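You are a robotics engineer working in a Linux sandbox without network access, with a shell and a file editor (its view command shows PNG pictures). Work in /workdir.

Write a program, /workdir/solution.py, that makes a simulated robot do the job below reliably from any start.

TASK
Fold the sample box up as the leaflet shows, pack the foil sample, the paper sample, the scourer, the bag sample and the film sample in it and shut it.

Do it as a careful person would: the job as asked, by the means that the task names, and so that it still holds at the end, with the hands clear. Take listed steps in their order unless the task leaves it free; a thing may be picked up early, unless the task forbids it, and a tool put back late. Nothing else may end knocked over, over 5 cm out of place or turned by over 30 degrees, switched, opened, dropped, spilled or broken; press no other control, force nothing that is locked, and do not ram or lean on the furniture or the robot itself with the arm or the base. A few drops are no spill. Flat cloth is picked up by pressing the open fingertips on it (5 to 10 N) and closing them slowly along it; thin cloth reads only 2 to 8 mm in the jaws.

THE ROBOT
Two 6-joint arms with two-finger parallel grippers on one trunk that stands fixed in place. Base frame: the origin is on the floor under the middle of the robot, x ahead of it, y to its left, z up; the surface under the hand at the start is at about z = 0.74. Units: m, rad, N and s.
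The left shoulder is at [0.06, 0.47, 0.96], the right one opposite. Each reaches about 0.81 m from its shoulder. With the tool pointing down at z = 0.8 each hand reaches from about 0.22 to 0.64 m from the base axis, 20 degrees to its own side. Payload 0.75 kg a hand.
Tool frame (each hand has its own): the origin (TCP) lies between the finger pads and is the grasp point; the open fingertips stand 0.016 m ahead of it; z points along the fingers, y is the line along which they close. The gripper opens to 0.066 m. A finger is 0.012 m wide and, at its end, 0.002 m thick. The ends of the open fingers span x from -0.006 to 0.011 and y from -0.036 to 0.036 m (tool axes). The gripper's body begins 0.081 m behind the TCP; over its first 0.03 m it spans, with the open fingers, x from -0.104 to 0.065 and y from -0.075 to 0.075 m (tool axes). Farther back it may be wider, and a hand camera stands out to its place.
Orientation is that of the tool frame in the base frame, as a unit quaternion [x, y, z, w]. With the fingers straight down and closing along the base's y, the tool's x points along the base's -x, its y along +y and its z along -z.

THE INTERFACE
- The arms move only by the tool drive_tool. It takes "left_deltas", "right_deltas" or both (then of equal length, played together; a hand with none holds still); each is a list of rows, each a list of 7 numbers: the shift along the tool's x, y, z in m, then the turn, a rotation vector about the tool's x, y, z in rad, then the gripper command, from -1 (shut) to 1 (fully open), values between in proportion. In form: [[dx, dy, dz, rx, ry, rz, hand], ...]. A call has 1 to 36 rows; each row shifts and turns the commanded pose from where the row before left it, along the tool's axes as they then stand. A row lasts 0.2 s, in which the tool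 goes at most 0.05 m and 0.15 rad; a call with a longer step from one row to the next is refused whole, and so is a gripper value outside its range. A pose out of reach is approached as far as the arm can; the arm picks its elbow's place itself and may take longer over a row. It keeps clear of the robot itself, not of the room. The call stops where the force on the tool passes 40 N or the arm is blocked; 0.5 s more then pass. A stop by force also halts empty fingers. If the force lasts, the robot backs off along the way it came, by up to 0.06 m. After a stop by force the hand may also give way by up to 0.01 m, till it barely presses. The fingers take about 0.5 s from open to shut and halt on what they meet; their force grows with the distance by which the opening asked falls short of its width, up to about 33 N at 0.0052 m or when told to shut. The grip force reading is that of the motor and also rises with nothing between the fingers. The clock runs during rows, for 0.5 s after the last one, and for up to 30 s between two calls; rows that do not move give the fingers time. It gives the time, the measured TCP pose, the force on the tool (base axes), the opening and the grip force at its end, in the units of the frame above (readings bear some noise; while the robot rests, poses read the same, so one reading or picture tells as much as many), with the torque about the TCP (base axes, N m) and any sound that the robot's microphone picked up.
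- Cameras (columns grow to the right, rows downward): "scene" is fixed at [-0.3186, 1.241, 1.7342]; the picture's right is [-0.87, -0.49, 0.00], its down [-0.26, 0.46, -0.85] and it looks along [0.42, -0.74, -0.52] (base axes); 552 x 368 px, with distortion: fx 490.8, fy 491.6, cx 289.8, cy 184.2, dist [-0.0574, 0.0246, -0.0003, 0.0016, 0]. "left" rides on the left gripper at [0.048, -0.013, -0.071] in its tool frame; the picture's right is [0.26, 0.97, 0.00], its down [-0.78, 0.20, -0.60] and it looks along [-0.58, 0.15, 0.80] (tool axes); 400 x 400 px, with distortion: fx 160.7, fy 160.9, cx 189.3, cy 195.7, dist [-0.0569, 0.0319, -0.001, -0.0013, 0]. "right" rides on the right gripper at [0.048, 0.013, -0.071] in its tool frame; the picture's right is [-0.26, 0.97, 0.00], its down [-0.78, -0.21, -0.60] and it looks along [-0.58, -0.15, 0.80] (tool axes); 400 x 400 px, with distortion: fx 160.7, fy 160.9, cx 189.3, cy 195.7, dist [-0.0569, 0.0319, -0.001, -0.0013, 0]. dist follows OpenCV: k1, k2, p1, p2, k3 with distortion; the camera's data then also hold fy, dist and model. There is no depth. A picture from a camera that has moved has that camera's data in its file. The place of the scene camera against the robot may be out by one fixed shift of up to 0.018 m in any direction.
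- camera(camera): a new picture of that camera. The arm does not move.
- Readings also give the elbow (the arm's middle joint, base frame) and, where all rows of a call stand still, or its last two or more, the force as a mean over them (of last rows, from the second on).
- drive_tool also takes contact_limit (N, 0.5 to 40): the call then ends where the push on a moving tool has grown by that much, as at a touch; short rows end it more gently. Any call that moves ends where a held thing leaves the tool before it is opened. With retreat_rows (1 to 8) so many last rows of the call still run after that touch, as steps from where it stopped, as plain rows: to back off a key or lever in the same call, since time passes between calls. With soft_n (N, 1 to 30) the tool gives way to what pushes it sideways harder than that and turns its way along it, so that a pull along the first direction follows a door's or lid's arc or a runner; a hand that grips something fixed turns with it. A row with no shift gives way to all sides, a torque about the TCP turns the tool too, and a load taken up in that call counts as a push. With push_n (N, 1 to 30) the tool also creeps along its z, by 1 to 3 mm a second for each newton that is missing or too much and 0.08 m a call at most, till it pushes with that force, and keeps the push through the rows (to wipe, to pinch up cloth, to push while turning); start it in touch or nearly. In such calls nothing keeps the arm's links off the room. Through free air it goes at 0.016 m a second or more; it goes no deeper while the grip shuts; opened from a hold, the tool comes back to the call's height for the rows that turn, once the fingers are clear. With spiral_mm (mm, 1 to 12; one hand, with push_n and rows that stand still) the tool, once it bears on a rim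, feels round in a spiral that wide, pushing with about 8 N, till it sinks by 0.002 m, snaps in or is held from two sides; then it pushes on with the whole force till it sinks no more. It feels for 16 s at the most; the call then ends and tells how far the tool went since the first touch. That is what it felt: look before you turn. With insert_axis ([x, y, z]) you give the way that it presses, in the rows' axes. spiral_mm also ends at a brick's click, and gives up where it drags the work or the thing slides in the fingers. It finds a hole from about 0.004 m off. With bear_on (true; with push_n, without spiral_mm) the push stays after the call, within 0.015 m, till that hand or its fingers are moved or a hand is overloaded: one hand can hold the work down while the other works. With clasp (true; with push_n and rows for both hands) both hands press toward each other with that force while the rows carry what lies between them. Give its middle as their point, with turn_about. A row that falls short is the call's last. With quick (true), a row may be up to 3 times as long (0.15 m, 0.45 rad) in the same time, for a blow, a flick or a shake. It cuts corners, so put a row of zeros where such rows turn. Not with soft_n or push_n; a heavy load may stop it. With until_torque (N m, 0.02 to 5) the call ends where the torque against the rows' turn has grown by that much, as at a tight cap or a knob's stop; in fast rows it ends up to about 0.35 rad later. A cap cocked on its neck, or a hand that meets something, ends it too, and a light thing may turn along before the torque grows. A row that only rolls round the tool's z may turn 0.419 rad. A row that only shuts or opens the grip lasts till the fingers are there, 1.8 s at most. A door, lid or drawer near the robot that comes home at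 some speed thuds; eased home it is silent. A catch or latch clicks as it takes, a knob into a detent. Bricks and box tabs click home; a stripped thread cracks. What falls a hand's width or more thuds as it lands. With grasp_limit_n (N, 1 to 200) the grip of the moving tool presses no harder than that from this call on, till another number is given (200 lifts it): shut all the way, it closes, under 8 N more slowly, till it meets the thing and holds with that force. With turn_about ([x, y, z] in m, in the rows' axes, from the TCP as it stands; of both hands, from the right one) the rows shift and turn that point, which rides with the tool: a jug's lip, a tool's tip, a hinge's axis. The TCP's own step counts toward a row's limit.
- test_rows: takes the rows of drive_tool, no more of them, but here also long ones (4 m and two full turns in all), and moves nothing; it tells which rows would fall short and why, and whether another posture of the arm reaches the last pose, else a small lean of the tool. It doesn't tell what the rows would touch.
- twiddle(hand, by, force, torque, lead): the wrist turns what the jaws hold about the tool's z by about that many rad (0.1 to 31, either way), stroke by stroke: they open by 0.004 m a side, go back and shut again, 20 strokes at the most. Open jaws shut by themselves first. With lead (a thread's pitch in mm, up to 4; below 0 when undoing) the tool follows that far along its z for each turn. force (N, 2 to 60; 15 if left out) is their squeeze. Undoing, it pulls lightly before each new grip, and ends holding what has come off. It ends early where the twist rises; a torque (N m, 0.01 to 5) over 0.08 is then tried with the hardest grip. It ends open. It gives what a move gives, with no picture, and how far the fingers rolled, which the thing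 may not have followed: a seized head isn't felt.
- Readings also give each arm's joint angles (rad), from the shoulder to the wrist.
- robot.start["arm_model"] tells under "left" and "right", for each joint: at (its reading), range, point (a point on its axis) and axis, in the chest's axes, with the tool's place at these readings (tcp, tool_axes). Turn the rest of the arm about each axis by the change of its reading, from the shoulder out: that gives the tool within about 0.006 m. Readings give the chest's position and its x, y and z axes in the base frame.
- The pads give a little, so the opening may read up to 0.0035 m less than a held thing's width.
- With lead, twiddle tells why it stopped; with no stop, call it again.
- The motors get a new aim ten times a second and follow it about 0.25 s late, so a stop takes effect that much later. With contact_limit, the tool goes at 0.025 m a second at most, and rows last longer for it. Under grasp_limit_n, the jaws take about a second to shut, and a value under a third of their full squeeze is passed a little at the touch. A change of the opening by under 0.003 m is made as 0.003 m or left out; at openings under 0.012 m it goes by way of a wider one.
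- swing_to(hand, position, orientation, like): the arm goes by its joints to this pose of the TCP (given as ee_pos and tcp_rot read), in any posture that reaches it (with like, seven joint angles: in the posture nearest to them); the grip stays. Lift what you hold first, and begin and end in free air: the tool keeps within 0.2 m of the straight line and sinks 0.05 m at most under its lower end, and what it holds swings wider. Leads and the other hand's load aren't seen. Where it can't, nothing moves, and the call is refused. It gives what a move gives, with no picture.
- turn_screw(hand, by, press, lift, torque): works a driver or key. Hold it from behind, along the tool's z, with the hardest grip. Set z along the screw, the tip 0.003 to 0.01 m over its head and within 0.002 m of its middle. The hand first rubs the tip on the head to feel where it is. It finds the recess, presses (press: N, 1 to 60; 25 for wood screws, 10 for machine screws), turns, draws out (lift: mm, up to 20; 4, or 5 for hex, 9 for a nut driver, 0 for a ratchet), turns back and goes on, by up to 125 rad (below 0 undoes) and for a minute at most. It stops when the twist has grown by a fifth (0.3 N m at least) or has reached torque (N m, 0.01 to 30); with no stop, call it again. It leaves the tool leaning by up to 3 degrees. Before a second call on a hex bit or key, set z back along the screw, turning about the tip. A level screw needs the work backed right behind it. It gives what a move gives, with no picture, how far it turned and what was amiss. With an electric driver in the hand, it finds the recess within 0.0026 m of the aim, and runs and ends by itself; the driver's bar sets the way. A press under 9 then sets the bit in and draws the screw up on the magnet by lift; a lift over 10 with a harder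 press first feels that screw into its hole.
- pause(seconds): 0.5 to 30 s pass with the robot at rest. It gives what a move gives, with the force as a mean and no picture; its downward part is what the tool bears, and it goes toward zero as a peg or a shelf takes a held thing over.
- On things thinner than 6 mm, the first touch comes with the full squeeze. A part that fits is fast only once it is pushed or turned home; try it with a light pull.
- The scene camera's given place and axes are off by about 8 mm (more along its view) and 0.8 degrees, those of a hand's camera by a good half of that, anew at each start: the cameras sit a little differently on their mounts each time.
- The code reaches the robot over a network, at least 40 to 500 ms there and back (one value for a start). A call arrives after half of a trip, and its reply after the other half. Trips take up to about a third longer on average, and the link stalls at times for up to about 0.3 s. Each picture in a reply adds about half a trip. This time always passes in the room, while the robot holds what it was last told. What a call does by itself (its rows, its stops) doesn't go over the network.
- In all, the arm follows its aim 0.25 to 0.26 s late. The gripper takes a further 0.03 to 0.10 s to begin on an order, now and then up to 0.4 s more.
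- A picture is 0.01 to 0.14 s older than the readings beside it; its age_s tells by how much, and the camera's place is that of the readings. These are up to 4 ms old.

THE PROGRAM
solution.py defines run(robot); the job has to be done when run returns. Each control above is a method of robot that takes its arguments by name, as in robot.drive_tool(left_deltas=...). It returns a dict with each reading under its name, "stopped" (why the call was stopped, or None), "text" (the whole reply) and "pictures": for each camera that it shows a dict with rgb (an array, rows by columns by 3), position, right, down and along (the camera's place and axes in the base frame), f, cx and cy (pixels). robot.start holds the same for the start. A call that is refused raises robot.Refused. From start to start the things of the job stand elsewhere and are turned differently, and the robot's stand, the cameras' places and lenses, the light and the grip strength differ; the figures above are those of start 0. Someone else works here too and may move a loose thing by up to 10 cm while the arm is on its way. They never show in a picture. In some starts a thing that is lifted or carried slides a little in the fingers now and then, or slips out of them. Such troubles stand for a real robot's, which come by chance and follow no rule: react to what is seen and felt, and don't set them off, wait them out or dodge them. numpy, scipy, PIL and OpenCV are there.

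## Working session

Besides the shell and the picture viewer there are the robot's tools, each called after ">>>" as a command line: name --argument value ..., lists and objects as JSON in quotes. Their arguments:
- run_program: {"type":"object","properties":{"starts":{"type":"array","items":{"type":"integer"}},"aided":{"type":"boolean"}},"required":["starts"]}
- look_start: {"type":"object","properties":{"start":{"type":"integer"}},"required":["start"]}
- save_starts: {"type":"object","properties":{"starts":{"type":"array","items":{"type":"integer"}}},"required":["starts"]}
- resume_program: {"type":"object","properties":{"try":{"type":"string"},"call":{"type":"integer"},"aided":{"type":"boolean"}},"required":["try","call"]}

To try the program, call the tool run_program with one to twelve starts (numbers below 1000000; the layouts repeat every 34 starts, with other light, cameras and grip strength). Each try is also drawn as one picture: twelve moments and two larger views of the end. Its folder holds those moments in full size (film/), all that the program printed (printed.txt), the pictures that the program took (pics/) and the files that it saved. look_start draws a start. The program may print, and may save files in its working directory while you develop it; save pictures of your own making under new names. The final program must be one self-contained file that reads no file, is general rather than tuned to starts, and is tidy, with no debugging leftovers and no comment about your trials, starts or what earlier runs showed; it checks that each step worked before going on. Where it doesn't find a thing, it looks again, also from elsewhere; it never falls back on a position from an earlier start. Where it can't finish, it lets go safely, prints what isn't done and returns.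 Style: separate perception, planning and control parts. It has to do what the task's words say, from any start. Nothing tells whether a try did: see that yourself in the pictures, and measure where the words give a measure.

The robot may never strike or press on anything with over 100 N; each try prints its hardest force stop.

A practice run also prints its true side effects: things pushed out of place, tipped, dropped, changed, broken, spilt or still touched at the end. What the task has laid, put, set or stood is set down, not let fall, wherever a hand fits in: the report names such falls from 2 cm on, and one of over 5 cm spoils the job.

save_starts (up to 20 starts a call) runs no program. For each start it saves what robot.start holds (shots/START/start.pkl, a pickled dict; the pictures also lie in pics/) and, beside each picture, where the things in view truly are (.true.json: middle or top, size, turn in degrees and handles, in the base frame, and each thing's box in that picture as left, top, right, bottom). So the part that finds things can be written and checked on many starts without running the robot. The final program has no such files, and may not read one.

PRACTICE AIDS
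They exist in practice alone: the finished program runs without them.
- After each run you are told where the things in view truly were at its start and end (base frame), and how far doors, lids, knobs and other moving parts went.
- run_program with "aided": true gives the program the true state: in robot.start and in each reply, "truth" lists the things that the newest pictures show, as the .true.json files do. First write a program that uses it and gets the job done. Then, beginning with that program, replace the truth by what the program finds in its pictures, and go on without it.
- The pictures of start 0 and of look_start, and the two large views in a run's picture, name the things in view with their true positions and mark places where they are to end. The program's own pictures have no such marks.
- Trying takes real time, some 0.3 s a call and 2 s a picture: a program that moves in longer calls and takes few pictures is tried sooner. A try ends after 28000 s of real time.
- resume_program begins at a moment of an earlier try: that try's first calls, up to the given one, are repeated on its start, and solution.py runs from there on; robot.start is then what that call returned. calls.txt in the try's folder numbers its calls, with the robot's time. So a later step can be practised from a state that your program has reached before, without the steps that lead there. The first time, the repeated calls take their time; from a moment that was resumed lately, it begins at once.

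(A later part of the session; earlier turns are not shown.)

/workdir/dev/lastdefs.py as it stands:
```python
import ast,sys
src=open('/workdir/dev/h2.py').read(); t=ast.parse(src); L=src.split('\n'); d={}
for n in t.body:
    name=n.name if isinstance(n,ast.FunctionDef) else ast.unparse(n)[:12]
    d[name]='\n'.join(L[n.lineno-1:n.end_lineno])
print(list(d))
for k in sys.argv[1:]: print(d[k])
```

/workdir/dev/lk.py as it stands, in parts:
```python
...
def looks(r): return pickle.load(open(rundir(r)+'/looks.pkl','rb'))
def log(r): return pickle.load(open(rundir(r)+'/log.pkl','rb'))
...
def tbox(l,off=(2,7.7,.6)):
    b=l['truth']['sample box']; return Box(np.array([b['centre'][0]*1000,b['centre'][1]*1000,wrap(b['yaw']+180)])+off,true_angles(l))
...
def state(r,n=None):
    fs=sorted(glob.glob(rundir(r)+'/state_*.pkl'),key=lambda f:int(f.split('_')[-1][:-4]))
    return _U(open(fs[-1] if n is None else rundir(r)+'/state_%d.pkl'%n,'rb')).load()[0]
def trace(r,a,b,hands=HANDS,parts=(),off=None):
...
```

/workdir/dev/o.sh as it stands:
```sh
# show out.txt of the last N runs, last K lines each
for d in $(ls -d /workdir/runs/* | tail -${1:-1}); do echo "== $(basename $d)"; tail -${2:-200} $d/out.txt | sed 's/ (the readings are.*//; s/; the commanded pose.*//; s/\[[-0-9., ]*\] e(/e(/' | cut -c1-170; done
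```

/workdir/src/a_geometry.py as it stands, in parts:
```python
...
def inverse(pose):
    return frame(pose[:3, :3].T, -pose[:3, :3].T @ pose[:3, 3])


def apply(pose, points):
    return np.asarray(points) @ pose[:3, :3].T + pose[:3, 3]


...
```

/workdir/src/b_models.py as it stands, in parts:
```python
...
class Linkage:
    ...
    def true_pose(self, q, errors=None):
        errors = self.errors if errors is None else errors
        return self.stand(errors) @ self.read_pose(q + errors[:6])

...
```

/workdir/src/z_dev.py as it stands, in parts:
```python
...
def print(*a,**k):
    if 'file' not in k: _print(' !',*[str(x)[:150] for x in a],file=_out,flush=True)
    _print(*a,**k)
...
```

```bash
cd /workdir && cat > tmp/t1.py <<'E'
exec(open('/workdir/dev/lk.py').read())
for r,a,b in (('090_start42',305,322),('090_start43',400,409)):
    print(r); trace(r,a,b,parts=('front wall','wall top','inner wall','far side','near side','far front ear','near front ear'))
E
python3 tmp/t1.py; grep -n "def roll" -A45 dev/lastdefs.py | head -90
```

```text
090_start42
305 dr t572 [415 32 -3.4]  l(3 117 81)g2/12 F(-16 20 -2) r(-2 -49 5)g4/0 F(1 2 19) 49 2 58 82 73 80 91 
306 dr t575 [415 32 -3.4]  l(4 142 63)g66/0 F(16 -13 -6) r(-2 -49 5)g4/0 F(-1 1 20) 21 1 60 82 73 80 91 
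307 dr t577 [415 32 -3.4]  l(4 151 101)g66/0 F(15 -12 -5) r(-2 -49 5)g4/0 F(-0 0 20) 21 1 60 82 73 80 91 
308 sw t579 [415 32 -3.4]  l(-45 139 221)g66/0 F(14 -12 3) r(-2 -49 5)g4/0 F(-0 1 21) 21 1 60 82 73 80 91 
310 sw t581 [415 32 -3.4]  l(-26 187 192)g66/0 F(16 -8 -0) r(-2 -49 5)g4/0 F(-0 1 21) 21 1 60 82 73 80 91 
312 sw t584 [415 32 -3.4]  l(52 146 106)g66/0 F(-18 11 -0) r(-2 -49 5)g4/0 F(-0 2 20) 21 1 60 82 73 80 91 
313 dr t586 [415 32 -3.4]  l(55 127 20)g66/0 F(-16 11 5) r(-2 -49 5)g4/0 F(-1 1 21) 21 1 60 82 73 88 91 
314 dr t590 [415 32 -3.4]  l(60 81 66)g66/1 F(20 -8 -7) r(-2 -49 5)g4/0 F(-1 -1 21) 68 1 60 81 73 85 91 
315 dr t592 [415 32 -3.4]  l(56 75 78)g66/2 F(4 0 4) r(-2 -49 5)g4/0 F(-1 0 20) 81 1 60 81 73 88 91 
316 dr t593 [415 31 -3.4]  l(55 69 68)g53/2 F(-14 10 5) r(-2 -48 5)g4/0 F(-2 0 25) 87 3 68 81 73 89 91 
317 dr t595 [415 31 -3.4]  l(58 64 56)g53/10 F(-8 3 27) r(-2 -48 5)g4/0 F(0 2 19) 93 1 76 81 75 110 91 
318 dr t597 [417 28 -4.4]  l(58 70 55)g59/0 F(9 -4 3) r(-2 -46 5)g4/0 F(2 1 1) 88 3 80 81 77 90 91 stopped in row 3 (left hand): the force on the tool passed its limit at 42 N (the readings are from after the stop); the commanded pose is now the measured one
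319 dr t598 [417 27 -5.4]  l(57 72 55)g66/0 F(-6 4 -0) r(-1 -45 5)g4/0 F(2 1 -1) 83 4 83 81 77 88 91 
320 dr t600 [418 24 -5.4]  l(56 74 146)g66/0 F(-2 -1 -8) r(-2 -41 8)g4/0 F(1 -0 1) 48 1 60 81 77 83 91 
321 dr t602 [418 24 -5.4]  l(56 74 147)g66/0 F(1 -2 -9) r(2 -34 16)g18/0 F(-1 -2 -7) 48 1 60 81 77 83 91 
322 dr t604 [418 24 -5.4]  l(57 74 148)g66/0 F(2 -3 -7) r(3 -33 171)g18/0 F(3 2 -7) 48 1 60 81 77 83 91 
090_start43
401 sw t662 [414 24 -3.2]  l(52 148 106)g66/0 F(-15 10 0) r(-1 -49 6)g4/0 F(0 -0 19) 21 1 59 85 71 81 94 
402 dr t664 [414 24 -3.2]  l(56 127 19)g66/0 F(-14 9 5) r(-1 -49 6)g4/0 F(0 0 20) 21 1 59 85 71 92 94 
403 dr t667 [414 24 -3.2]  l(57 82 66)g66/1 F(16 -6 -8) r(-1 -49 6)g4/0 F(-1 -1 20) 70 1 59 81 71 85 94 
404 dr t668 [414 24 -3.2]  l(55 77 79)g66/2 F(2 1 4) r(-1 -49 6)g4/0 F(1 -1 20) 83 1 59 81 71 88 94 
405 dr t670 [415 24 -3.2]  l(54 70 70)g53/0 F(-16 10 10) r(-2 -49 6)g4/0 F(-0 1 19) 88 2 65 81 71 89 94 
406 dr t672 [415 24 -3.2]  l(57 64 55)g54/12 F(-15 8 30) r(-1 -50 6)g4/0 F(1 -0 18) 95 3 72 78 74 124 94 
407 dr t673 [417 17 -4.2]  l(58 73 58)g50/4 F(5 -2 1) r(-2 -43 7)g4/0 F(-5 -4 2) 91 2 76 78 75 107 94 stopped in row 3 (left hand): the force on the tool passed its limit at 45 N (the readings are from after the stop); the commanded pose is now the measured one
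408 dr t674 [416 11 -4.2]  l(58 77 58)g64/0 F(3 -0 -0) r(-2 -37 7)g4/0 F(-3 -4 2) 82 4 80 78 75 87 94 
409 dr t676 [416 6 -5.2]  l(56 83 145)g64/0 F(1 -1 -8) r(-1 -32 7)g4/0 F(-3 -3 1) 50 1 59 78 75 82 94 
```

View /workdir/runs/090_start42/film.png

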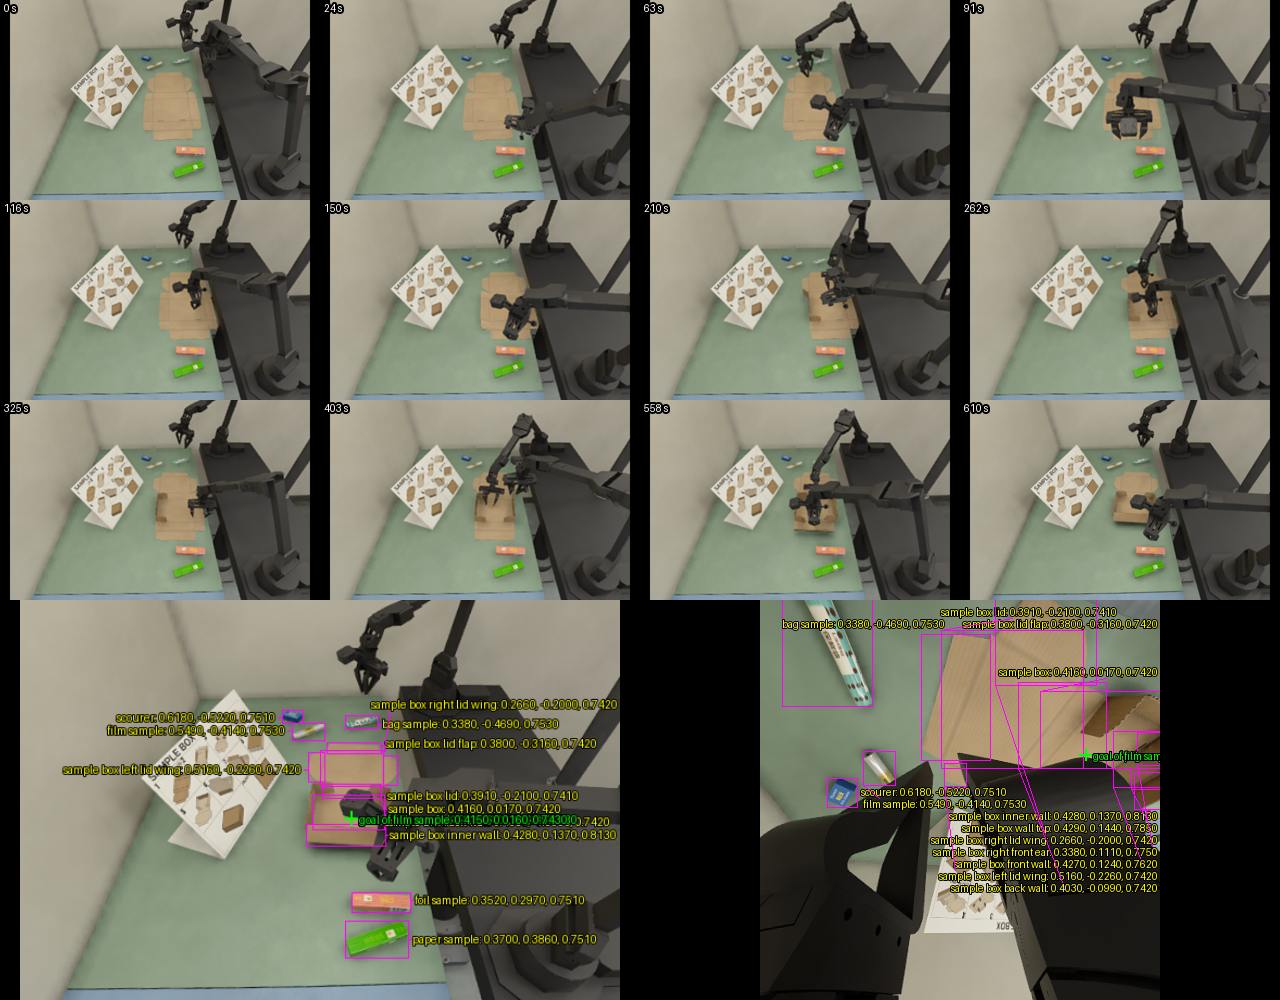

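```bash
cd /workdir && grep -ln "def roll" dev/*.py runs/07*/solution.py runs/08*/solution.py | head -30; grep -n "def " dev/h2.py dev/lastdefs.py | head -60; cat runs/075*/out.txt | cut -c1-220 | head -50
```

```text
dev/h2.py
runs/070_start8/solution.py
runs/071_start8/solution.py
runs/072_start8/solution.py
runs/073_start8/solution.py
runs/074_start8/solution.py
runs/075_start8/solution.py
runs/076_start8/solution.py
runs/077_start8/solution.py
runs/078_start8/solution.py
runs/079_start8/solution.py
runs/080_start8/solution.py
runs/081_start8/solution.py
runs/082_start8/solution.py
runs/083_start8/solution.py
runs/084_start8/solution.py
runs/085_start8/solution.py
runs/086_start8/solution.py
runs/087_start8/solution.py
runs/088_start8/solution.py
runs/089_start39/solution.py
runs/089_start43/solution.py
runs/089_start48/solution.py
dev/h2.py:2:def lift(s,h,out,hinge,w,along,flip,parts,lim=8,press=20,clear=3,top=30,swing=True,phi0=-2.8,rise=0):
dev/h2.py:4:    def P(z,phi,gap=64): return straddle(B,out,[hinge-a,along,z],phi,0,gap,flip)
dev/h2.py:17:def other(h): return 'left' if h=='right' else 'right'
dev/h2.py:18:def sweep(s,h,out,hinge,w,along,beta,flip,parts,phi=-5,phi1=None,pre=5,end=(-36,17),swing=False,n=3):
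dev/h2.py:20:    def Q(u,z,phi=phi): return straddle(B,out,[hinge+u,along,z],phi,beta,66,flip,'out')
dev/h2.py:21:    def r(t):
dev/h2.py:34:def sweep(s,h,out,hinge,w,along,beta,flip,parts,phi=-5,pre=5,goal=144,swing=False,n=4):
dev/h2.py:36:    def Q(u,z,phi=phi): return straddle(B,out,[hinge+u,along,z],phi,beta,66,flip,'out')
dev/h2.py:37:    def angle():
dev/h2.py:51:def roll(s,h='left',X=10,start=True):
dev/h2.py:67:def lift(s,h,out,hinge,w,along,flip,parts,lim=8,press=22,clear=3,top=30,swing=True,phi0=-2.8,a=None):
dev/h2.py:69:    def P(z,phi,gap=a+w): return straddle(B,out,[hinge-a,along,z],phi,0,gap,flip)
dev/h2.py:87:def sweep_iw(s,h='left',X=0,pre=5):
dev/h2.py:89:    def Q(u,z,phi=-5): return straddle(B,90,[151+u,X,z],phi,0,66,1,'out')
dev/h2.py:101:def sweep_iw(s,h='left',X=0,pre=10):
dev/h2.py:103:    def Q(u,z,phi=-5): return straddle(B,90,[151+u,X,z],phi,0,66,1,'out')
dev/h2.py:118:def mid(B,y,X,z,phi,flip=1): return straddle(B,90,[y,X,z],phi,0,-1,flip)
dev/h2.py:119:def hoist(s,h='left',X=0,top=58):
dev/h2.py:121:    def Q(f,e,d=30):
dev/h2.py:126:def roll(s,h='left',X=0):
dev/h2.py:130:    def W(a,pre=4):
dev/h2.py:144:def twist(s,h,sx,sy,part,side,rad=41,z=39,top=160,swing=True):
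dev/h2.py:147:    def Q(a,z,flip,u=0):
dev/h2.py:150:    def worst(flip):
dev/h2.py:165:def twist(s,h,sx,sy,part,side,rad=42,z=38,top=160,lean=12,swing=True):
dev/h2.py:169:    def Q(a,z,flip,u=0,a1=-15):
dev/h2.py:172:    def worst(flip):
dev/h2.py:187:def tuck(s,h='left',X=0,R=46):
dev/h2.py:189:    def Q(d,zb,cy=89,cz=63.5,less=0,dphi=0):
dev/h2.py:199:def stand(s,h='left',X=0):
dev/h2.py:203:    def W(a,pre=4):
dev/h2.py:212:def tuck(s,h='left',X=0,R=46):
dev/h2.py:214:    def Q(d,zb,cy=89,cz=63.5,less=0,dphi=0):
dev/h2.py:220:def sweep_wt(s,h='left',X=0,pre=10):
dev/h2.py:222:    def Q(u,z,phi=-5): return straddle(B,90,[144.3+u,X,z],phi,0,66,1,'out')
dev/h2.py:236:def hoist(s,h='left',X=0,top=58,L=55.3,d0=36):
dev/h2.py:238:    def Q(f,e,d=d0):
dev/h2.py:243:def stand(s,h='left',X=0,L=55.3,swing=False):
dev/h2.py:247:    def W(a,pre=4):
dev/h2.py:258:def tuck(s,h='left',X=0,R=50):
dev/h2.py:260:    def Q(d,zb,cy=89,cz=56.8,R=R,less=0):
dev/h2.py:268:def ftip(s,h,k):
dev/h2.py:270:def stand(s,h='left',X=0,L=55.3,swing=False):
dev/h2.py:274:    def W(a,pre=4):
dev/h2.py:287:def tuck(s,h='left',X=0,R=50):
dev/h2.py:289:    def Q(d,zb,cy=89,cz=56.8,R=R,less=0):
dev/h2.py:298:def stand(s,h='left',X=0,L=56.5,swing=False):
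dev/h2.py:302:    def W(a,pre=4,b=9):
dev/h2.py:313:def sweep_iw(s,h='left',X=0,pre=10):
dev/h2.py:315:    def Q(u,z,phi=-5): return straddle(B,90,[151+u,X,z],phi,0,66,1,'out')
dev/h2.py:323:def hoist(s,h='left',X=0,top=58,L=62,d0=32):
dev/h2.py:325:    def Q(f,e,d=d0):
dev/h2.py:330:def stand(s,h='left',X=0,L=63,swing=False):
dev/h2.py:334:    def W(a,pre=4,b=11):
dev/h2.py:343:def tuck(s,h='left',X=0,R=45):
dev/h2.py:345:    def Q(d,zb,cy=89,cz=63.5,less=0,dy=0):
dev/h2.py:353:def seat(s):
dev/h2.py:364:def yz(a): return np.array([-np.cos(np.radians(a)),np.sin(np.radians(a))])
dev/h2.py:365:def hoist_lid(s,h='right',X=-50,top=56,k=0.65):
dev/h2.py:367:    def Q(a,d=30):
#154 120 t278 [420 33 1 -1/0] fw=-0 wt=10 iw=108 l(34 102 24) g66 F(-18 19 8) ap28
#155 off t280 [420 33 1 -1/0] fw=1 wt=1 iw=54 l(30 148 76) g66 F(9 -7 -8) ap119
#158 grip t286 [420 33 1 -1/0] fw=1 wt=1 iw=54 l(32 168 27) g9 F(-9 6 4) ap187
#159 up t289 [419 33 3 -1/1] fw=49 wt=2 iw=53 l(31 118 81) g2 F(-18 19 -2) ap60
#161 off t293 [419 33 1 -1/0] fw=21 wt=1 iw=55 l(30 158 99) g66 F(16 -11 -6) ap137
#164 72 B[108.  48.] t299 [419 32 1 -1/0] fw=71 wt=1 iw=55 ls=82 rs=85? lfe=86 rfe=86 l(57 75 54) g66 F(-19 18 2) ap54
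#165 85 B[98. 52.] t300 [419 32 1 -1/0] fw=80 wt=1 iw=55 ls=82 rs=85? lfe=88 rfe=88 l(55 66 59) g66 F(-17 17 1) ap45
#166 88 B[94. 53.] t302 [419 32 1 -1/0] fw=86 wt=1 iw=55 ls=82 rs=85? lfe=89 rfe=89 l(55 61 60) g66 F(-18 18 -0) ap40
#167 over B[89. 56.] t304 [419 32 1 -1/0] fw=90 wt=1 iw=55 ls=82 rs=85? lfe=90 rfe=90 l(56 67 82) g66 F(3 -0 5) ap72
#168 A1 f2 B[88. 28.] t307 [419 32 1 -1/0] fw=92 wt=8 iw=92 ls=81 rs=85? lfe=101 rfe=104 l(58 66 41) g51 F(-7 9 15) ap74
STOP stopped in row 7 (left hand): the force on the tool passed i []
EXC force
```

```bash
cd /workdir && sed -n 328,362p dev/h2.py; cat runs/076*/out.txt | cut -c1-220 | head -50; tail -40 runs/076*/solution.py | cut -c1-260
```

```text
    s.move(**{h:[Q(f,e0+f*.8) for f in np.linspace(0,top,6)[1:]]},step=0.015); r('up')
    s.path(h,[(Q(top*.5,e0+top*.5),0),(Q(top*.5,e0+top*.5),66)],wait=2); s.move(**{h:Q(top*.4,e0+top*.4,76)}); r('off')
def stand(s,h='left',X=0,L=63,swing=False):
    B=s.box(); r=lambda t: state(s,t+' B%s'%np.round(ftip(s,h,1)[1:]),*RP,h=h)
    Q=lambda y,z,phi=-12,g=66: straddle(B,90,[y,X,z],phi,0,g,1,'out')
    f=s.T['front wall']['now']; s.trim[h]*=0; s.g[h]=1
    def W(a,pre=4,b=11):
        a=np.radians(a); C=np.array([89+L*np.cos(a)+1.5*np.sin(a),1.5+L*np.sin(a)-1.5*np.cos(a)])
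        return C[0]-b*min(0.21,1/np.tan(a))-pre,max(C[1]-b,2)
    y0,z0=W(f,-12)
    s.move(left=Q(y0+18,95)); s.move(left=[Q(y0+14,z0+30),Q(y0,z0)]); fix(s,h)
    s.move(left=[Q(*W(a,p),ph) for a,p,ph in ((f,3,-12),(35,5,-12),(48,6,-16),(60,7,-26),(72,7,-38)) if a>=f],step=0.008); r('72')
    for i in range(3):
        fix(s,h,.8); s.move(left=[Q(96,53,-50)],step=0.006); r('85')
        if ftip(s,h,1)[1]<99: break
def tuck(s,h='left',X=0,R=45):
    B=s.box(); r=lambda t: state(s,t+' f%.0f B%s'%(s.r[h+'_grasp_force'],np.round(ftip(s,h,1)[1:])),*RP,h=h)
    def Q(d,zb,cy=89,cz=63.5,less=0,dy=0):
        d=np.radians(d); A=np.array([cy-R*np.cos(d)-1.5*np.sin(d),cz-R*np.sin(d)+1.5*np.cos(d)]); v=np.array([90.5,zb])-A
        g=np.hypot(*v); phi=np.degrees(np.arctan2(v[1],v[0]))
        return straddle(B,90,[91.5+dy,X,zb],min(phi,3),0,g,1,'out'),max(g-less,0)
    s.path(h,[Q(d,z,dy=5) for d,z in ((-38,53),(-28,51),(-18,48),(-8,43))],[0,0,-4],grasp_limit_n=60); r('A0')
    fix(s,h,.8); s.path(h,[Q(0,37,dy=5),Q(10,30,dy=4),Q(20,23,dy=3),Q(28,17,88,63,dy=3)]); r('A1')
    fix(s,h,.6); s.path(h,[Q(35,13,87.5,63,dy=2),Q(42,13,87,62.5,2,dy=2),Q(50,13,86.5,62,3,dy=1)],wait=1); r('A2')
    s.path(h,[Q(57,13,86,61.5,4),Q(65,13,85,60.5,5),Q(72,13,84,59.5,6),Q(80,13,83,58,8),Q(90,13,82.3,57,10)],wait=4); r('A4')
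def seat(s):
    h='right'; r=lambda t: state(s,t+' f%.0f/%.0f'%(s.r['left_grasp_force'],s.r['left_finger_gap']*1000),*FP,h=h)
    s.goal['left']=s.true('left'); s.qd['left']=s.q('left'); s.trim['left']*=0
    s.path('left',[(s.goal['left'],0)],[0,0,-6],wait=2,grasp_limit_n=8); r('pinch')
    unhold(s,'right',0.11); B=s.box()
    R=aim(86,69,0); P=lambda z: tip(B,[-69,96,z],R,0,0.0085); s.g[h]=-1; s.trim[h]*=0
    s.swing(h,frame(p=[-0.02,-0.05,0.03])@P(100)); land(s,h,P,(85,70,63)); r('on')
    for F in (10,15,20,25,30):
        s.path(h,[(P(58),0)],[0,0,-F],wait=2); r('F%d'%F)
        if 'click' in s.r['text']: break
#154 120 t278 [416 34 1 -2/0] fw=-0 wt=10 iw=110 l(2 101 23) g66 F(-14 18 8) ap28
#155 off t280 [416 34 1 -2/0] fw=1 wt=1 iw=56 l(-3 147 76) g66 F(9 -7 -7) ap120
#158 grip t286 [416 34 1 -2/0] fw=1 wt=1 iw=56 l(2 166 28) g9 F(-13 4 5) ap185
#159 up t289 [415 34 3 -1/1] fw=48 wt=2 iw=54 l(4 118 83) g2 F(-16 19 -1) ap59
#161 off t293 [415 34 1 -1/0] fw=20 wt=1 iw=56 l(3 158 99) g66 F(16 -9 -4) ap138
#164 72 B[106.  46.] t299 [415 33 1 -1/0] fw=69 wt=1 iw=56 ls=82 rs=84 lfe=85 rfe=82? l(57 79 67) g66 F(17 -7 -9) ap94
#165 85 B[98. 53.] t301 [415 33 1 -1/0] fw=80 wt=1 iw=56 ls=82 rs=83 lfe=88 rfe=82? l(54 76 78) g66 F(4 1 3) ap93
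#166 A0 f0 B[96. 45.] t302 [415 33 1 -1/0] fw=82 wt=5 iw=81 ls=82 rs=83 lfe=88 rfe=82? l(53 73 60) g53 F(-16 11 4) ap90
#167 A1 f6 B[91. 26.] t304 [415 33 1 -1/0] fw=85 wt=7 iw=101 ls=82 rs=83 lfe=90 rfe=82? l(55 69 40) g52 F(-7 6 15) ap88
STOP stopped in row 4 (left hand): the held thing left the tool;  []
#169 A2 f3 B[89. 16.] t308 [415 33 1 -1/0] fw=90 wt=16 iw=124 ls=86 rs=86 lfe=90 rfe=82? l(55 73 24) g35 F(-14 9 4) ap85
#170 A4 f18 B[89. 21.] t310 [418 32 2 -1/0] fw=90 wt=51 iw=124 ls=87 rs=87 lfe=90 rfe=82? l(55 83 21) g11 F(-19 17 4) ap43
#171 pinch f18/8 t312 [418 31 2 -1/0] fw=90 wt=58 iw=122 r(-2 -49 6) g4 F(0 -0 0) ap42
#177 on f18/8 t323 [419 31 2 -1/0] fw=90 wt=59 iw=120 r(-70 99 69) g0 F(-6 -6 7) ap29
#178 F10 f18/8 t325 [419 31 2 -1/0] fw=90 wt=59 iw=120 r(-72 98 64) g0 F(-4 -4 11) ap30
#179 F15 f18/8 t326 [419 31 2 -1/0] fw=90 wt=60 iw=120 r(-72 99 64) g0 F(1 -0 15) ap31
#180 F20 f18/8 t327 [419 31 2 -1/0] fw=90 wt=60 iw=120 r(-72 99 64) g0 F(-3 -0 21) ap31
#181 F25 f19/8 t329 [419 31 2 -1/0] fw=90 wt=60 iw=119 r(-72 98 64) g0 F(-2 -0 25) ap31
#182 F30 f18/8 t330 [419 31 2 -1/0] fw=90 wt=61 iw=118 r(-71 98 63) g0 F(1 3 30) ap31
        f,ee=np.radians(f),np.radians(e); return mid(B,89+L*np.cos(f)+d*np.cos(ee),X,1.5+L*np.sin(f)+d*np.sin(ee),e-90)
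    s.g[h]=G(44); s.move(**{h:Q(0,e0,76)}); s.move(**{h:Q(0,e0,d0+6)}); fix(s,h); s.path(h,[(Q(0,e0),0)],wait=5,grasp_limit_n=12); r('grip')
    s.move(**{h:[Q(f,e0+f*.8) for f in np.linspace(0,top,6)[1:]]},step=0.015); r('up')
    s.path(h,[(Q(top*.5,e0+top*.5),0),(Q(top*.5,e0+top*.5),66)],wait=2); s.move(**{h:Q(top*.4,e0+top*.4,76)}); r('off')
def stand(s,h='left',X=0,L=63,swing=False):
    B=s.box(); r=lambda t: state(s,t+' B%s'%np.round(ftip(s,h,1)[1:]),*RP,h=h)
    Q=lambda y,z,phi=-12,g=66: straddle(B,90,[y,X,z],phi,0,g,1,'out')
    f=s.T['front wall']['now']; s.trim[h]*=0; s.g[h]=1
    def W(a,pre=4,b=11):
        a=np.radians(a); C=np.array([89+L*np.cos(a)+1.5*np.sin(a),1.5+L*np.sin(a)-1.5*np.cos(a)])
        return C[0]-b*min(0.21,1/np.tan(a))-pre,max(C[1]-b,2)
    y0,z0=W(f,-12)
    s.move(left=Q(y0+18,95)); s.move(left=[Q(y0+14,z0+30),Q(y0,z0)]); fix(s,h)
    s.move(left=[Q(*W(a,p),ph) for a,p,ph in ((f,3,-12),(35,5,-12),(48,6,-16),(60,7,-26),(72,7,-38)) if a>=f],step=0.008); r('72')
    for i in range(3):
        fix(s,h,.8); s.move(left=[Q(96,53,-50)],step=0.006); r('85')
        if ftip(s,h,1)[1]<99: break
def tuck(s,h='left',X=0,R=45):
    B=s.box(); r=lambda t: state(s,t+' f%.0f B%s'%(s.r[h+'_grasp_force'],np.round(ftip(s,h,1)[1:])),*RP,h=h)
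    def Q(d,zb,cy=89,cz=63.5,less=0,dy=0):
        d=np.radians(d); A=np.array([cy-R*np.cos(d)-1.5*np.sin(d),cz-R*np.sin(d)+1.5*np.cos(d)]); v=np.array([90.5,zb])-A
        g=np.hypot(*v); phi=np.degrees(np.arctan2(v[1],v[0]))
        return straddle(B,90,[91.5+dy,X,zb],min(phi,3),0,g,1,'out'),max(g-less,0)
    s.path(h,[Q(d,z,dy=5) for d,z in ((-38,53),(-28,51),(-18,48),(-8,43))],[0,0,-4],grasp_limit_n=60); r('A0')
    fix(s,h,.8); s.path(h,[Q(0,37,dy=5),Q(10,30,dy=4),Q(20,23,dy=3),Q(28,17,88,63,dy=3)]); r('A1')
    fix(s,h,.6); s.path(h,[Q(35,13,87.5,63,dy=2),Q(42,13,87,62.5,2,dy=2),Q(50,13,86.5,62,3,dy=1)],wait=1); r('A2')
    s.path(h,[Q(57,13,86,61.5,4),Q(65,13,85,60.5,5),Q(72,13,84,59.5,6),Q(80,13,83,58,8),Q(90,13,82.3,57,10)],wait=4); r('A4')
def seat(s):
    h='right'; r=lambda t: state(s,t+' f%.0f/%.0f'%(s.r['left_grasp_force'],s.r['left_finger_gap']*1000),*FP,h=h)
    s.goal['left']=s.true('left'); s.qd['left']=s.q('left'); s.trim['left']*=0
    s.path('left',[(s.goal['left'],0)],[0,0,-6],wait=2,grasp_limit_n=8); r('pinch')
    unhold(s,'right',0.11); B=s.box()
    R=aim(86,69,0); P=lambda z: tip(B,[-69,96,z],R,0,0.0085); s.g[h]=-1; s.trim[h]*=0
    s.swing(h,frame(p=[-0.02,-0.05,0.03])@P(100)); land(s,h,P,(85,70,63)); r('on')
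    for F in (10,15,20,25,30):
        s.path(h,[(P(58),0)],[0,0,-F],wait=2); r('F%d'%F)
        if 'click' in s.r['text']: break
def exp(s):
    s.restore('060_start8',149); s.cam('scene')
    sweep_iw(s); hoist(s); stand(s,X=-55); tuck(s,X=-55); seat(s); s.cam('scene')
```

```bash
cd /workdir && sh dev/o.sh 5 200 | grep -v "^ *cal\|pick_up" | awk '/^==/{p=0;print} /^3 /{p=1} p' | cut -c1-130 | head -170
```

```text
== 090_start34
3 #74 t114 place the blank for its far side
  #78 t119 e(-2 -4 0.1) a0.99 
  #90 t140 e(-2 -4 -0.3) a0.99 
  #102 t160 e(-2 -3 0.2) a0.99 
  #115 t180 e(-2 -4 -0.4) a0.99 
  #126 t198 e(-1 -4 -0.1) a0.99 
4 #126 t198 fold up the far side
  #140 t221 e(-2 -4 0.3) a0.99 fs=3/4
  #154 t244 e(-2 -4 0.3) a0.98 fs=12/12
  #172 t273 e(0 -4 -0.3) a0.98 fs=92/89 ffe=-34/-37 fbe=-38/-37
5 #172 t273 fold in the far ears
  #185 t298 e(-1 -3 0.3) a0.97 fs=90/89 ffe=81/82
  #204 t334 e(0 -4 0.1) a0.98 fs=92/90 fbe=82/81
6 #204 t334 place the blank for its near side
  #211 t343 e(-0 -2 0.0) a0.99 
  #222 t362 e(-1 -3 -0.4) a0.99 
  #234 t381 e(-1 -3 -0.0) a0.99 
7 #234 t381 fold up the near side
  #247 t400 e(-0 -4 0.4) a0.99 ns=2/0
  #260 t420 e(-1 -3 -0.4) a0.99 ns=2/0
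  #274 t442 e(-1 -3 -0.1) a0.99 ns=2/0
  #287 t462 e(-0 -3 0.0) a0.99 ns=1/0
  #292 STOP left hand out of reach, approached as far as the arm can: row 1 (row 1: the arm would meet the robot's body; short by 
 ! Backing off: left hand out of reach, approached as far as the arm can: row 1 (row 1: the arm would meet the robot's body; short
  #304 t485 e(-0 -3 0.2) a0.99 ns=2/0
FAILED left hand out of reach, approached as far as the arm can: row 1 (row 1: the arm would meet the robot's body; short by 0.013
end #305 t485 fw=0 wt=-0 iw=-0 bw=0 ld=-0 f=0 fs=89 ffe=82 fbe=81 fw=0 ns=0 nfe=0 nbe=0 nw=0
== 090_start36
3 #96 t129 place the blank for its far side
  #101 t133 e(-2 3 0.7) a0.98 
  #113 t151 e(-2 3 0.8) a0.98 
  #125 t167 e(-1 3 1.1) a0.98 
4 #125 t167 fold up the far side
  #138 t186 e(-1 3 0.7) a0.98 fs=-1/0
  #153 t209 e(-1 3 0.5) a0.99 fs=18/17
  #171 t234 e(1 2 0.7) a0.99 fs=89/87 ffe=-34/-36 fbe=-36/-36
5 #171 t234 fold in the far ears
  #184 t257 e(-0 3 0.1) a0.95 fs=88/87 ffe=80/81 ~fbe=-36/-31
  #203 t288 e(0 1 0.4) a0.98 fs=89/88 fbe=82/81
6 #203 t288 place the blank for its near side
  #210 t296 e(-0 3 0.5) a0.98 
  #221 t312 e(-1 4 0.2) a0.99 
7 #221 t312 fold up the near side
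  #236 t332 e(-1 4 0.5) a0.99 ns=17/15
  #246 STOP stopped in row 3 (left hand): the force on the tool passed its limit at 40 N
 ! Backing off: stopped in row 3 (left hand): the force on the tool passed its limit at 40 N
  #261 t368 e(-0 3 0.6) a0.99 ns=77/79 nfe=0/-7 nbe=-0/-7
8 #261 t368 fold in the near ears
  #277 t398 e(-1 4 0.7) a0.97 ns=79/79 nfe=83/83 ~nbe=-0/-7
  #296 t432 e(1 2 0.1) a0.97 ns=78/79 nbe=81/82
9 #296 t432 raise the front wall
  #314 t458 e(0 5 0.3) a0.99 iw=14/14
  #327 t480 e(0 4 0.9) a0.98 iw=60/57
  #337 t496 e(1 5 0.9) a0.94 fw=21/20 iw=57/57 ~fs=89/84
10 #337 t496 roll the inner wall over and latch it
  #344 STOP stopped in row 4 (left hand): the force on the tool passed its limit at 40 N
 ! Backing off: stopped in row 4 (left hand): the force on the tool passed its limit at 40 N
FAILED stopped in row 4 (left hand): the force on the tool passed its limit at 40 N
end #351 t519 fw=49 wt=1 iw=58 bw=-0 ld=-0 f=0 fs=81 ffe=81 fbe=79 fw=0 ns=79 nfe=83 nbe=81 nw=0
== 090_start39
3 #96 t148 place the blank for its far side
  #101 t154 e(2 8 0.3) a0.99 
  #114 t175 e(2 7 0.9) a0.99 
  #126 t193 e(2 7 1.1) a0.96 
4 #126 t193 fold up the far side
  #141 t219 e(2 6 1.0) a0.99 fs=20/19
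  #159 t247 e(4 5 0.8) a0.96 fs=90/88 ffe=-33/-35 fbe=-35/-35
5 #159 t247 fold in the far ears
  #172 t272 e(2 7 0.6) a0.98 fs=89/88 ffe=81/81
  #191 t306 e(4 5 0.1) a0.98 fs=90/88 fbe=81/81
6 #191 t306 place the blank for its near side
  #198 t315 e(3 7 0.2) a0.99 
  #209 t333 e(3 8 0.4) a0.99 
7 #209 t333 fold up the near side
  #224 t355 e(3 7 0.3) a0.99 ns=14/14
  #241 t382 e(2 8 0.3) a0.96 ns=84/84 nfe=-33/-33 nbe=-32/-33
8 #241 t382 fold in the near ears
  #254 t409 e(3 8 1.1) a0.97 ns=84/85 nfe=4/84
  #267 t434 e(3 8 1.1) a0.95 ns=80/81 nfe=8/92
  #280 t460 e(3 8 1.2) a0.97 ns=81/81 nfe=93/94
  #299 t498 e(4 5 0.8) a0.95 ~ffe=81/76 ns=83/85 nbe=8/84
  #312 t523 e(4 5 0.7) a0.95 ~ffe=81/76 ns=72/74 nbe=85/85
9 #312 t523 raise the front wall
  #330 t552 e(3 8 1.0) a0.99 iw=14/14 ~ffe=81/76
  #343 t576 e(3 8 0.8) a0.99 iw=58/56 ~ffe=81/76
  #353 t593 e(4 9 0.9) a0.94 fw=21/19 iw=56/56 ~fs=90/82
10 #353 t593 roll the inner wall over and latch it
  #360 STOP stopped in row 3 (left hand): the force on the tool passed its limit at 40 N
 ! Backing off: stopped in row 3 (left hand): the force on the tool passed its limit at 40 N
FAILED stopped in row 3 (left hand): the force on the tool passed its limit at 40 N
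end #367 t619 fw=48 wt=1 iw=56 bw=-0 ld=-0 f=0 fs=79 ffe=81 fbe=80 fw=0 ns=79 nfe=94 nbe=84 nw=0
== 090_start42
3 #53 t90 place the blank for its far side
  #57 t97 e(1 7 0.6) a0.99 
  #70 t120 e(1 6 1.0) a0.99 
4 #70 t120 fold up the far side
  #85 t148 e(1 6 1.0) a0.99 fs=19/18
  #103 t179 e(4 5 0.4) a0.97 fs=92/88 ffe=-34/-36 fbe=-37/-36
5 #103 t179 fold in the far ears
  #116 t206 e(2 5 1.3) a0.98 fs=90/89 ffe=83/83
  #135 t244 e(3 4 1.1) a0.95 fs=90/89 fbe=83/82
6 #135 t244 place the blank for its near side
  #142 t255 e(1 7 1.1) a0.99 
  #154 t276 e(2 8 0.9) a0.99 
7 #154 t276 fold up the near side
  #167 t297 e(2 8 1.0) a0.99 ns=-1/0
  #180 t318 e(2 8 1.2) a0.99 ns=-1/0
  #195 t345 e(2 8 0.8) a0.99 ns=17/16
  #212 t376 e(2 7 0.6) a0.97 ns=87/87 nfe=-33/-35 nbe=-33/-35
8 #212 t376 fold in the near ears
  #225 t405 e(2 7 0.7) a0.96 ns=88/88 nfe=-0/84
  #238 t434 e(2 7 0.7) a0.97 ns=82/82 nfe=91/92
  #257 t475 e(2 6 1.5) a0.99 ~ffe=83/75 ns=88/88 nbe=6/84
  #270 t502 e(3 5 1.4) a0.98 ~ffe=83/75 ns=72/73 nbe=87/87
9 #270 t502 raise the front wall
  #288 t536 e(2 8 0.7) a0.99 iw=16/16 ~ffe=83/75
  #301 t563 e(2 8 1.4) a0.97 iw=62/59 ~ffe=83/75
  #311 t581 e(3 8 0.7) a0.96 fw=22/21 iw=60/60 ~fs=90/82
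10 #311 t581 roll the inner wall over and latch it
  #318 STOP stopped in row 3 (left hand): the force on the tool passed its limit at 42 N
 ! Backing off: stopped in row 3 (left hand): the force on the tool passed its limit at 42 N
FAILED stopped in row 3 (left hand): the force on the tool passed its limit at 42 N
end #325 t609 fw=48 wt=1 iw=60 bw=-0 ld=0 f=0 fs=81 ffe=83 fbe=82 fw=0 ns=77 nfe=91 nbe=86 nw=0
== 090_start43
3 #118 t179 place the blank for its far side
  #122 t185 e(-2 -1 -0.1) a0.99 
  #135 t207 e(-3 -0 0.4) a0.99 
  #147 t224 e(-3 0 0.3) a0.99 
  #159 t242 e(-3 -0 -0.5) a0.99 
4 #159 t242 fold up the far side
  #173 t265 e(-2 -0 -0.1) a0.98 fs=6/6
  #188 t290 e(-2 -0 0.3) a0.99 fs=21/21
  #206 t317 e(0 -2 -0.3) a0.98 fs=90/87 ffe=-32/-35 fbe=-36/-35
5 #206 t317 fold in the far ears
  #219 t342 e(-1 -0 0.4) a0.94 fs=88/87 ffe=80/81 ~fbe=-36/-31
  #238 t375 e(-0 -1 0.3) a0.97 fs=89/88 fbe=82/81
6 #238 t375 place the blank for its near side
  #245 t384 e(-2 -0 0.4) a0.98 
  #256 t401 e(-2 0 0.3) a0.99 
7 #256 t401 fold up the near side
  #271 t424 e(-3 -0 -0.3) a0.99 ns=15/14
  #288 t450 e(-2 -1 -0.3) a0.97 ns=85/85 nfe=-32/-34 nbe=-33/-34
8 #288 t450 fold in the near ears
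  #301 t477 e(-2 -0 -0.4) a0.96 ns=85/86 nfe=2/83
  #314 t502 e(-2 -0 -0.5) a0.97 ns=81/82 nfe=10/91
  #327 t527 e(-2 -0 -0.4) a0.98 ns=82/82 nfe=93/94
  #346 t565 e(-1 -2 -0.1) a0.99 ns=85/86 nbe=6/84
  #359 t589 e(-1 -3 -0.1) a0.97 ns=70/71 nbe=86/85
9 #359 t589 raise the front wall
  #377 t618 e(-2 0 -0.1) a0.99 iw=15/14
  #390 t642 e(-1 0 -0.3) a0.97 iw=61/59
  #400 t659 e(-1 0 0.1) a0.93 fw=22/21 iw=61/59
10 #400 t659 roll the inner wall over and latch it
  #407 STOP stopped in row 3 (left hand): the force on the tool passed its limit at 45 N
 ! Backing off: stopped in row 3 (left hand): the force on the tool passed its limit at 45 N
FAILED stopped in row 3 (left hand): the force on the tool passed its limit at 45 N
end #414 t684 fw=50 wt=1 iw=59 bw=0 ld=-0 f=0 fs=78 ffe=82 fbe=80 fw=0 ns=75 nfe=94 nbe=84 nw=0
```

```bash
cd /workdir && cat > tmp/t1.py <<'E'
exec(open('/workdir/dev/lk.py').read())
for r,a,b in (('090_start36',316,346),('090_start42',289,307)):
    print(r); trace(r,a,b,hands=('left',),parts=('front wall','wall top','inner wall','far side','near side','far front ear','near front ear'))
E
python3 tmp/t1.py | cut -c1-120
```

```text
090_start36
316 sw t462 [428 17 -6.3]  l(-103 305 214)g66/0 F(10 -4 -3) -0 0 14 87 79 79 82 
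317 dr t464 [428 17 -6.3]  l(-103 305 214)g66/0 F(9 -3 -2) -0 0 14 87 79 79 82 
318 dr t465 [428 18 -6.3]  l(-103 304 214)g66/0 F(10 -1 -2) 0 0 14 87 79 79 82 
319 sw t466 [428 17 -6.3]  l(-4 185 87)g66/0 F(-14 10 1) 0 0 14 87 79 79 82 
320 dr t468 [428 17 -6.3]  l(0 182 28)g66/0 F(4 -2 6) 0 0 14 87 79 79 82 
321 dr t470 [428 17 -6.3]  l(4 179 5)g66/0 F(-2 2 5) 0 0 14 87 79 79 82 
322 dr t475 [429 16 -7.3]  l(5 102 23)g66/0 F(-13 21 6) -0 11 114 87 79 79 82 
323 dr t477 [429 16 -7.3]  l(-1 150 96)g66/0 F(-3 1 -9) 1 1 57 87 79 79 82 
324 sw t479 [429 16 -7.3]  l(-50 164 220)g66/0 F(15 -11 3) 1 1 57 87 79 79 82 
326 sw t480 [428 16 -7.3]  l(-29 213 199)g66/0 F(10 -4 4) 1 1 57 87 79 79 82 
328 sw t482 [428 16 -7.3]  l(-7 192 81)g66/0 F(-14 5 4) 1 1 57 87 79 79 82 
329 dr t484 [428 16 -7.3]  l(2 172 34)g48/0 F(-12 6 5) 1 1 57 87 79 79 82 
330 dr t486 [428 16 -7.3]  l(2 168 28)g22/0 F(-10 5 5) 1 1 57 87 79 79 82 
331 dr t489 [428 15 -7.3]  l(1 121 82)g2/14 F(-17 22 -2) 47 3 59 84 79 81 82 
332 dr t491 [428 15 -7.3]  l(-1 145 62)g66/0 F(16 -14 -5) 20 1 57 84 79 81 82 
333 dr t492 [428 15 -7.3]  l(1 156 100)g66/0 F(15 -11 -4) 20 1 57 84 79 81 82 
334 sw t494 [428 15 -7.3]  l(-46 140 220)g66/0 F(13 -11 2) 20 1 57 84 79 81 82 
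336 sw t496 [428 15 -7.3]  l(-28 190 191)g66/0 F(17 -7 -0) 20 1 57 84 79 81 82 
338 sw t498 [428 15 -7.3]  l(53 149 104)g66/0 F(-19 12 -1) 20 1 57 84 79 81 82 
339 dr t500 [428 15 -7.3]  l(56 129 18)g66/0 F(-17 11 4) 20 1 57 84 79 91 82 
340 dr t503 [429 15 -7.3]  l(60 83 68)g66/0 F(18 -8 -7) 70 1 57 81 78 85 82 
341 dr t504 [429 15 -7.3]  l(58 79 76)g66/0 F(5 -0 4) 82 1 57 81 78 88 82 
342 dr t506 [429 15 -7.3]  l(52 74 58)g53/0 F(-18 13 3) 83 5 81 81 78 88 82 
343 dr t507 [429 14 -7.3]  l(56 69 46)g52/10 F(-1 3 18) 92 4 91 80 79 101 82 
344 dr t509 [431 10 -8.3]  l(58 75 51)g36/10 F(16 -9 2) 91 3 96 81 80 99 82 stopped in row 4 (left hand): the force on t
345 dr t510 [432 6 -8.3]  l(57 78 52)g50/0 F(-8 6 1) 90 4 86 81 80 90 82 
346 dr t512 [431 -2 -9.3]  l(52 84 144)g50/0 F(-3 2 -8) 49 1 58 81 79 81 82 
090_start42
289 sw t538 [414 30 -3.4]  l(-71 297 214)g66/0 F(16 -5 1) -0 -0 16 89 73 75 91 
290 sw t541 [414 30 -3.4]  l(-72 297 214)g66/0 F(13 -4 -2) -0 -0 16 89 73 75 91 
291 dr t544 [415 31 -3.4]  l(-73 296 214)g66/0 F(10 -4 -2) 0 -0 16 89 73 75 91 
292 dr t545 [416 32 -3.4]  l(-74 295 214)g66/0 F(10 -4 -2) 0 -0 16 89 73 75 91 
293 sw t546 [416 32 -3.4]  l(-7 183 88)g66/0 F(-13 9 2) 0 -0 16 89 73 75 91 
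294 dr t548 [416 32 -3.4]  l(-2 177 31)g66/0 F(5 -1 5) 0 -0 16 89 73 75 91 
295 dr t550 [416 32 -3.4]  l(-3 178 5)g66/0 F(-1 1 5) 0 -0 16 89 73 75 91 
296 dr t556 [416 31 -4.4]  l(-0 100 21)g66/1 F(-14 18 8) -0 10 116 89 73 75 91 
297 dr t558 [416 31 -4.4]  l(-5 145 96)g66/0 F(-1 -0 -10) 1 1 59 89 73 75 91 
298 sw t560 [416 31 -4.4]  l(-52 160 221)g66/0 F(14 -11 1) 1 1 59 89 73 75 91 
300 sw t563 [416 31 -4.4]  l(-33 209 194)g66/0 F(16 -7 0) 1 1 59 89 73 75 91 
302 sw t565 [416 31 -4.4]  l(-9 189 84)g66/0 F(-15 4 3) 1 1 59 89 73 75 91 
303 dr t567 [416 31 -4.4]  l(-3 171 34)g48/0 F(-13 6 5) 1 1 59 89 73 75 91 
304 dr t569 [416 31 -4.4]  l(-0 166 30)g21/0 F(-11 6 5) 1 1 59 89 73 75 91 
305 dr t572 [415 32 -3.4]  l(3 117 81)g2/12 F(-16 20 -2) 49 2 58 82 73 80 91 
306 dr t575 [415 32 -3.4]  l(4 142 63)g66/0 F(16 -13 -6) 21 1 60 82 73 80 91 
307 dr t577 [415 32 -3.4]  l(4 151 101)g66/0 F(15 -12 -5) 21 1 60 82 73 80 91 
```

```bash
cd /workdir && cat > tmp/t2.py <<'E'
exec(open('/workdir/dev/lk.py').read())
def lifts(r):
    job=state(r); G=log(r); L=looks(r)
    g=[l for l in L if 'group' in l][1]; off=np.array(g['box'][0])-tbox(g,0).place
    for i,(n,c,k,rep,T) in enumerate(G):
        if c=='drive_tool' and k.get('grasp_limit_n') in (0.65*8,0.65*9):
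            h='left' if 'left_deltas' in k else 'right'; s=''
            for n2,c2,k2,rep2,T2 in G[i-2:i+7]:
                if c2!='drive_tool': break
                box=tbox(dict(truth=T2),off); q=np.delete(np.array(rep2[h+'_joint angles']),2); P=inverse(box.pose)@job.arms[h].true_pose(q); gap=rep2[h+'_finger_gap']*1000
                a,b=[apply(P,[4,sd*(gap+1)/2,16]) for sd in (1,-1)]
                ax=int(abs(a[1]-b[1])>abs(a[0]-b[0])); a,b=sorted((a,b),key=lambda p:abs(p[ax]))
                if n2==n-2: name={(0,1):'far side',(0,-1):'near side',(1,1):'inner wall',(1,-1):'flap'}[ax,int(np.sign(b[ax]))]
                if n2<n-1 or (n2>n and 'grasp_limit_n' not in k2 and gap>60): continue
                if n2>n and gap<60 and 'grasp_limit_n' not in k2 and abs(b[2])>40: continue
                s+=' | %.0f,%.0f %.0f,%.0f g%.0f/%.0f F%.0f a%.0f'%(abs(a[ax]),a[2],abs(b[ax]),b[2],gap,rep2[h+'_grasp_force'],rep2[h+'_ft_force'][2],box.angles[name])
            print(r[-2:],n,name[:2],s)
for r in ('34','36','39','42','43'): lifts('090_start'+r)
E
python3 tmp/t2.py
```

```text
34 132 fa  | 101,3 167,-1 g66/0 F22 a0 | 110,3 167,0 g56/4 F14 a0 | 110,3 165,17 g55/5 F14 a17 | 110,3 154,27 g49/0 F12 a4
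34 146 fa  | 101,2 167,-1 g65/0 F21 a4 | 105,3 166,1 g61/6 F13 a4 | 106,3 164,18 g59/9 F15 a22 | 111,3 157,29 g51/0 F13 a12
34 240 ne  | 99,2 166,-1 g66/0 F21 a0 | 100,2 164,-1 g64/3 F22 a0 | 100,2 149,15 g50/0 F14 a0
34 253 ne  | 99,3 166,-1 g66/0 F20 a0 | 99,3 163,-0 g64/3 F19 a0 | 99,3 149,15 g50/0 F14 a0
34 266 ne  | 100,3 166,-1 g66/0 F19 a0 | 100,3 161,-0 g60/7 F17 a0 | 100,3 151,16 g52/0 F16 a0 | 100,3 144,27 g48/0 F13 a0
34 280 ne  | 99,2 166,-1 g66/0 F24 a0 | 99,2 162,-1 g62/7 F20 a0 | 100,2 149,15 g50/0 F15 a0
36 131 fa  | 101,3 167,-0 g66/0 F19 a0 | 101,3 165,0 g63/7 F14 a0 | 102,3 153,15 g52/0 F15 a0
36 144 fa  | 102,3 168,-0 g66/0 F19 a0 | 102,3 165,-0 g62/7 F14 a0 | 103,3 162,19 g60/9 F15 a20 | 103,4 155,33 g58/7 F14 a36 | 107,3 149,36 g52/0 F12 a17
36 227 ne  | 99,3 165,0 g65/0 F16 a0 | 104,3 164,0 g58/4 F20 a0 | 104,3 161,18 g58/7 F15 a18 | 104,4 154,32 g56/6 F18 a34 | 105,4 151,36 g55/4 F18 a40
36 305 in  | 149,3 207,-0 g57/0 F20 a0 | 149,3 206,-0 g56/5 F18 a0 | 148,3 202,17 g55/8 F21 a11 | 148,4 197,31 g55/7 F22 a22 | 148,4 187,42 g54/7 F22 a38
39 132 fa  | 99,3 166,0 g66/0 F22 a0 | 101,3 166,0 g64/7 F15 a0 | 102,3 164,19 g63/6 F18 a20 | 101,3 155,34 g61/6 F15 a38 | 103,3 149,40 g58/5 F13 a46
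39 215 ne  | 99,3 166,-0 g66/0 F19 a0 | 105,3 166,-0 g61/4 F23 a0 | 104,3 160,17 g57/5 F17 a17 | 105,4 154,31 g55/6 F19 a33 | 105,3 151,35 g55/5 F19 a39
39 321 in  | 146,3 205,0 g58/0 F20 a0 | 146,3 203,0 g55/7 F18 a0 | 146,3 201,17 g55/9 F16 a11 | 146,4 195,31 g54/7 F18 a22 | 146,4 185,42 g53/6 F22 a38
42 76 fa  | 100,2 167,-1 g66/0 F22 a0 | 101,3 164,-0 g62/7 F16 a0 | 100,3 160,19 g61/6 F17 a20 | 100,3 153,33 g60/7 F16 a37 | 106,3 146,35 g50/0 F12 a18
42 160 ne  | 101,2 168,-1 g66/0 F22 a0 | 104,2 167,-1 g62/6 F20 a0 | 105,3 155,16 g51/0 F17 a0
42 173 ne  | 102,2 169,-1 g66/0 F23 a0 | 103,2 168,-1 g64/5 F21 a0 | 104,3 155,16 g51/0 F16 a0
42 186 ne  | 101,3 167,-0 g65/0 F23 a0 | 106,2 165,-1 g58/11 F21 a0 | 106,3 162,17 g57/6 F20 a19 | 105,3 155,31 g57/6 F19 a35 | 106,3 152,36 g56/5 F19 a41
42 279 in  | 148,2 207,-1 g58/0 F20 a0 | 148,2 202,-1 g53/7 F20 a0 | 148,3 200,16 g53/8 F16 a12 | 148,3 194,30 g52/7 F21 a25 | 150,4 186,39 g50/7 F22 a40
43 165 fa  | 101,2 167,-1 g66/0 F22 a0 | 101,2 165,-1 g63/6 F17 a0 | 100,2 161,18 g62/6 F15 a20 | 102,3 145,27 g48/0 F14 a6
43 179 fa  | 101,3 167,-0 g65/0 F18 a6 | 102,2 164,-0 g62/5 F15 a6 | 102,3 160,19 g60/8 F16 a25 | 103,2 154,31 g58/6 F14 a41 | 106,4 150,38 g55/6 F12 a48
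43 262 ne  | 101,3 168,-0 g66/0 F19 a0 | 106,2 165,-0 g59/4 F19 a0 | 106,3 162,17 g56/7 F18 a18 | 108,3 156,30 g54/6 F17 a33 | 108,3 153,35 g54/5 F19 a39
43 368 in  | 148,3 206,-0 g58/0 F21 a-0 | 148,2 205,-0 g57/6 F20 a-0 | 147,3 202,17 g56/7 F20 a10 | 147,4 196,31 g56/7 F19 a21 | 146,3 186,42 g55/8 F21 a38
```

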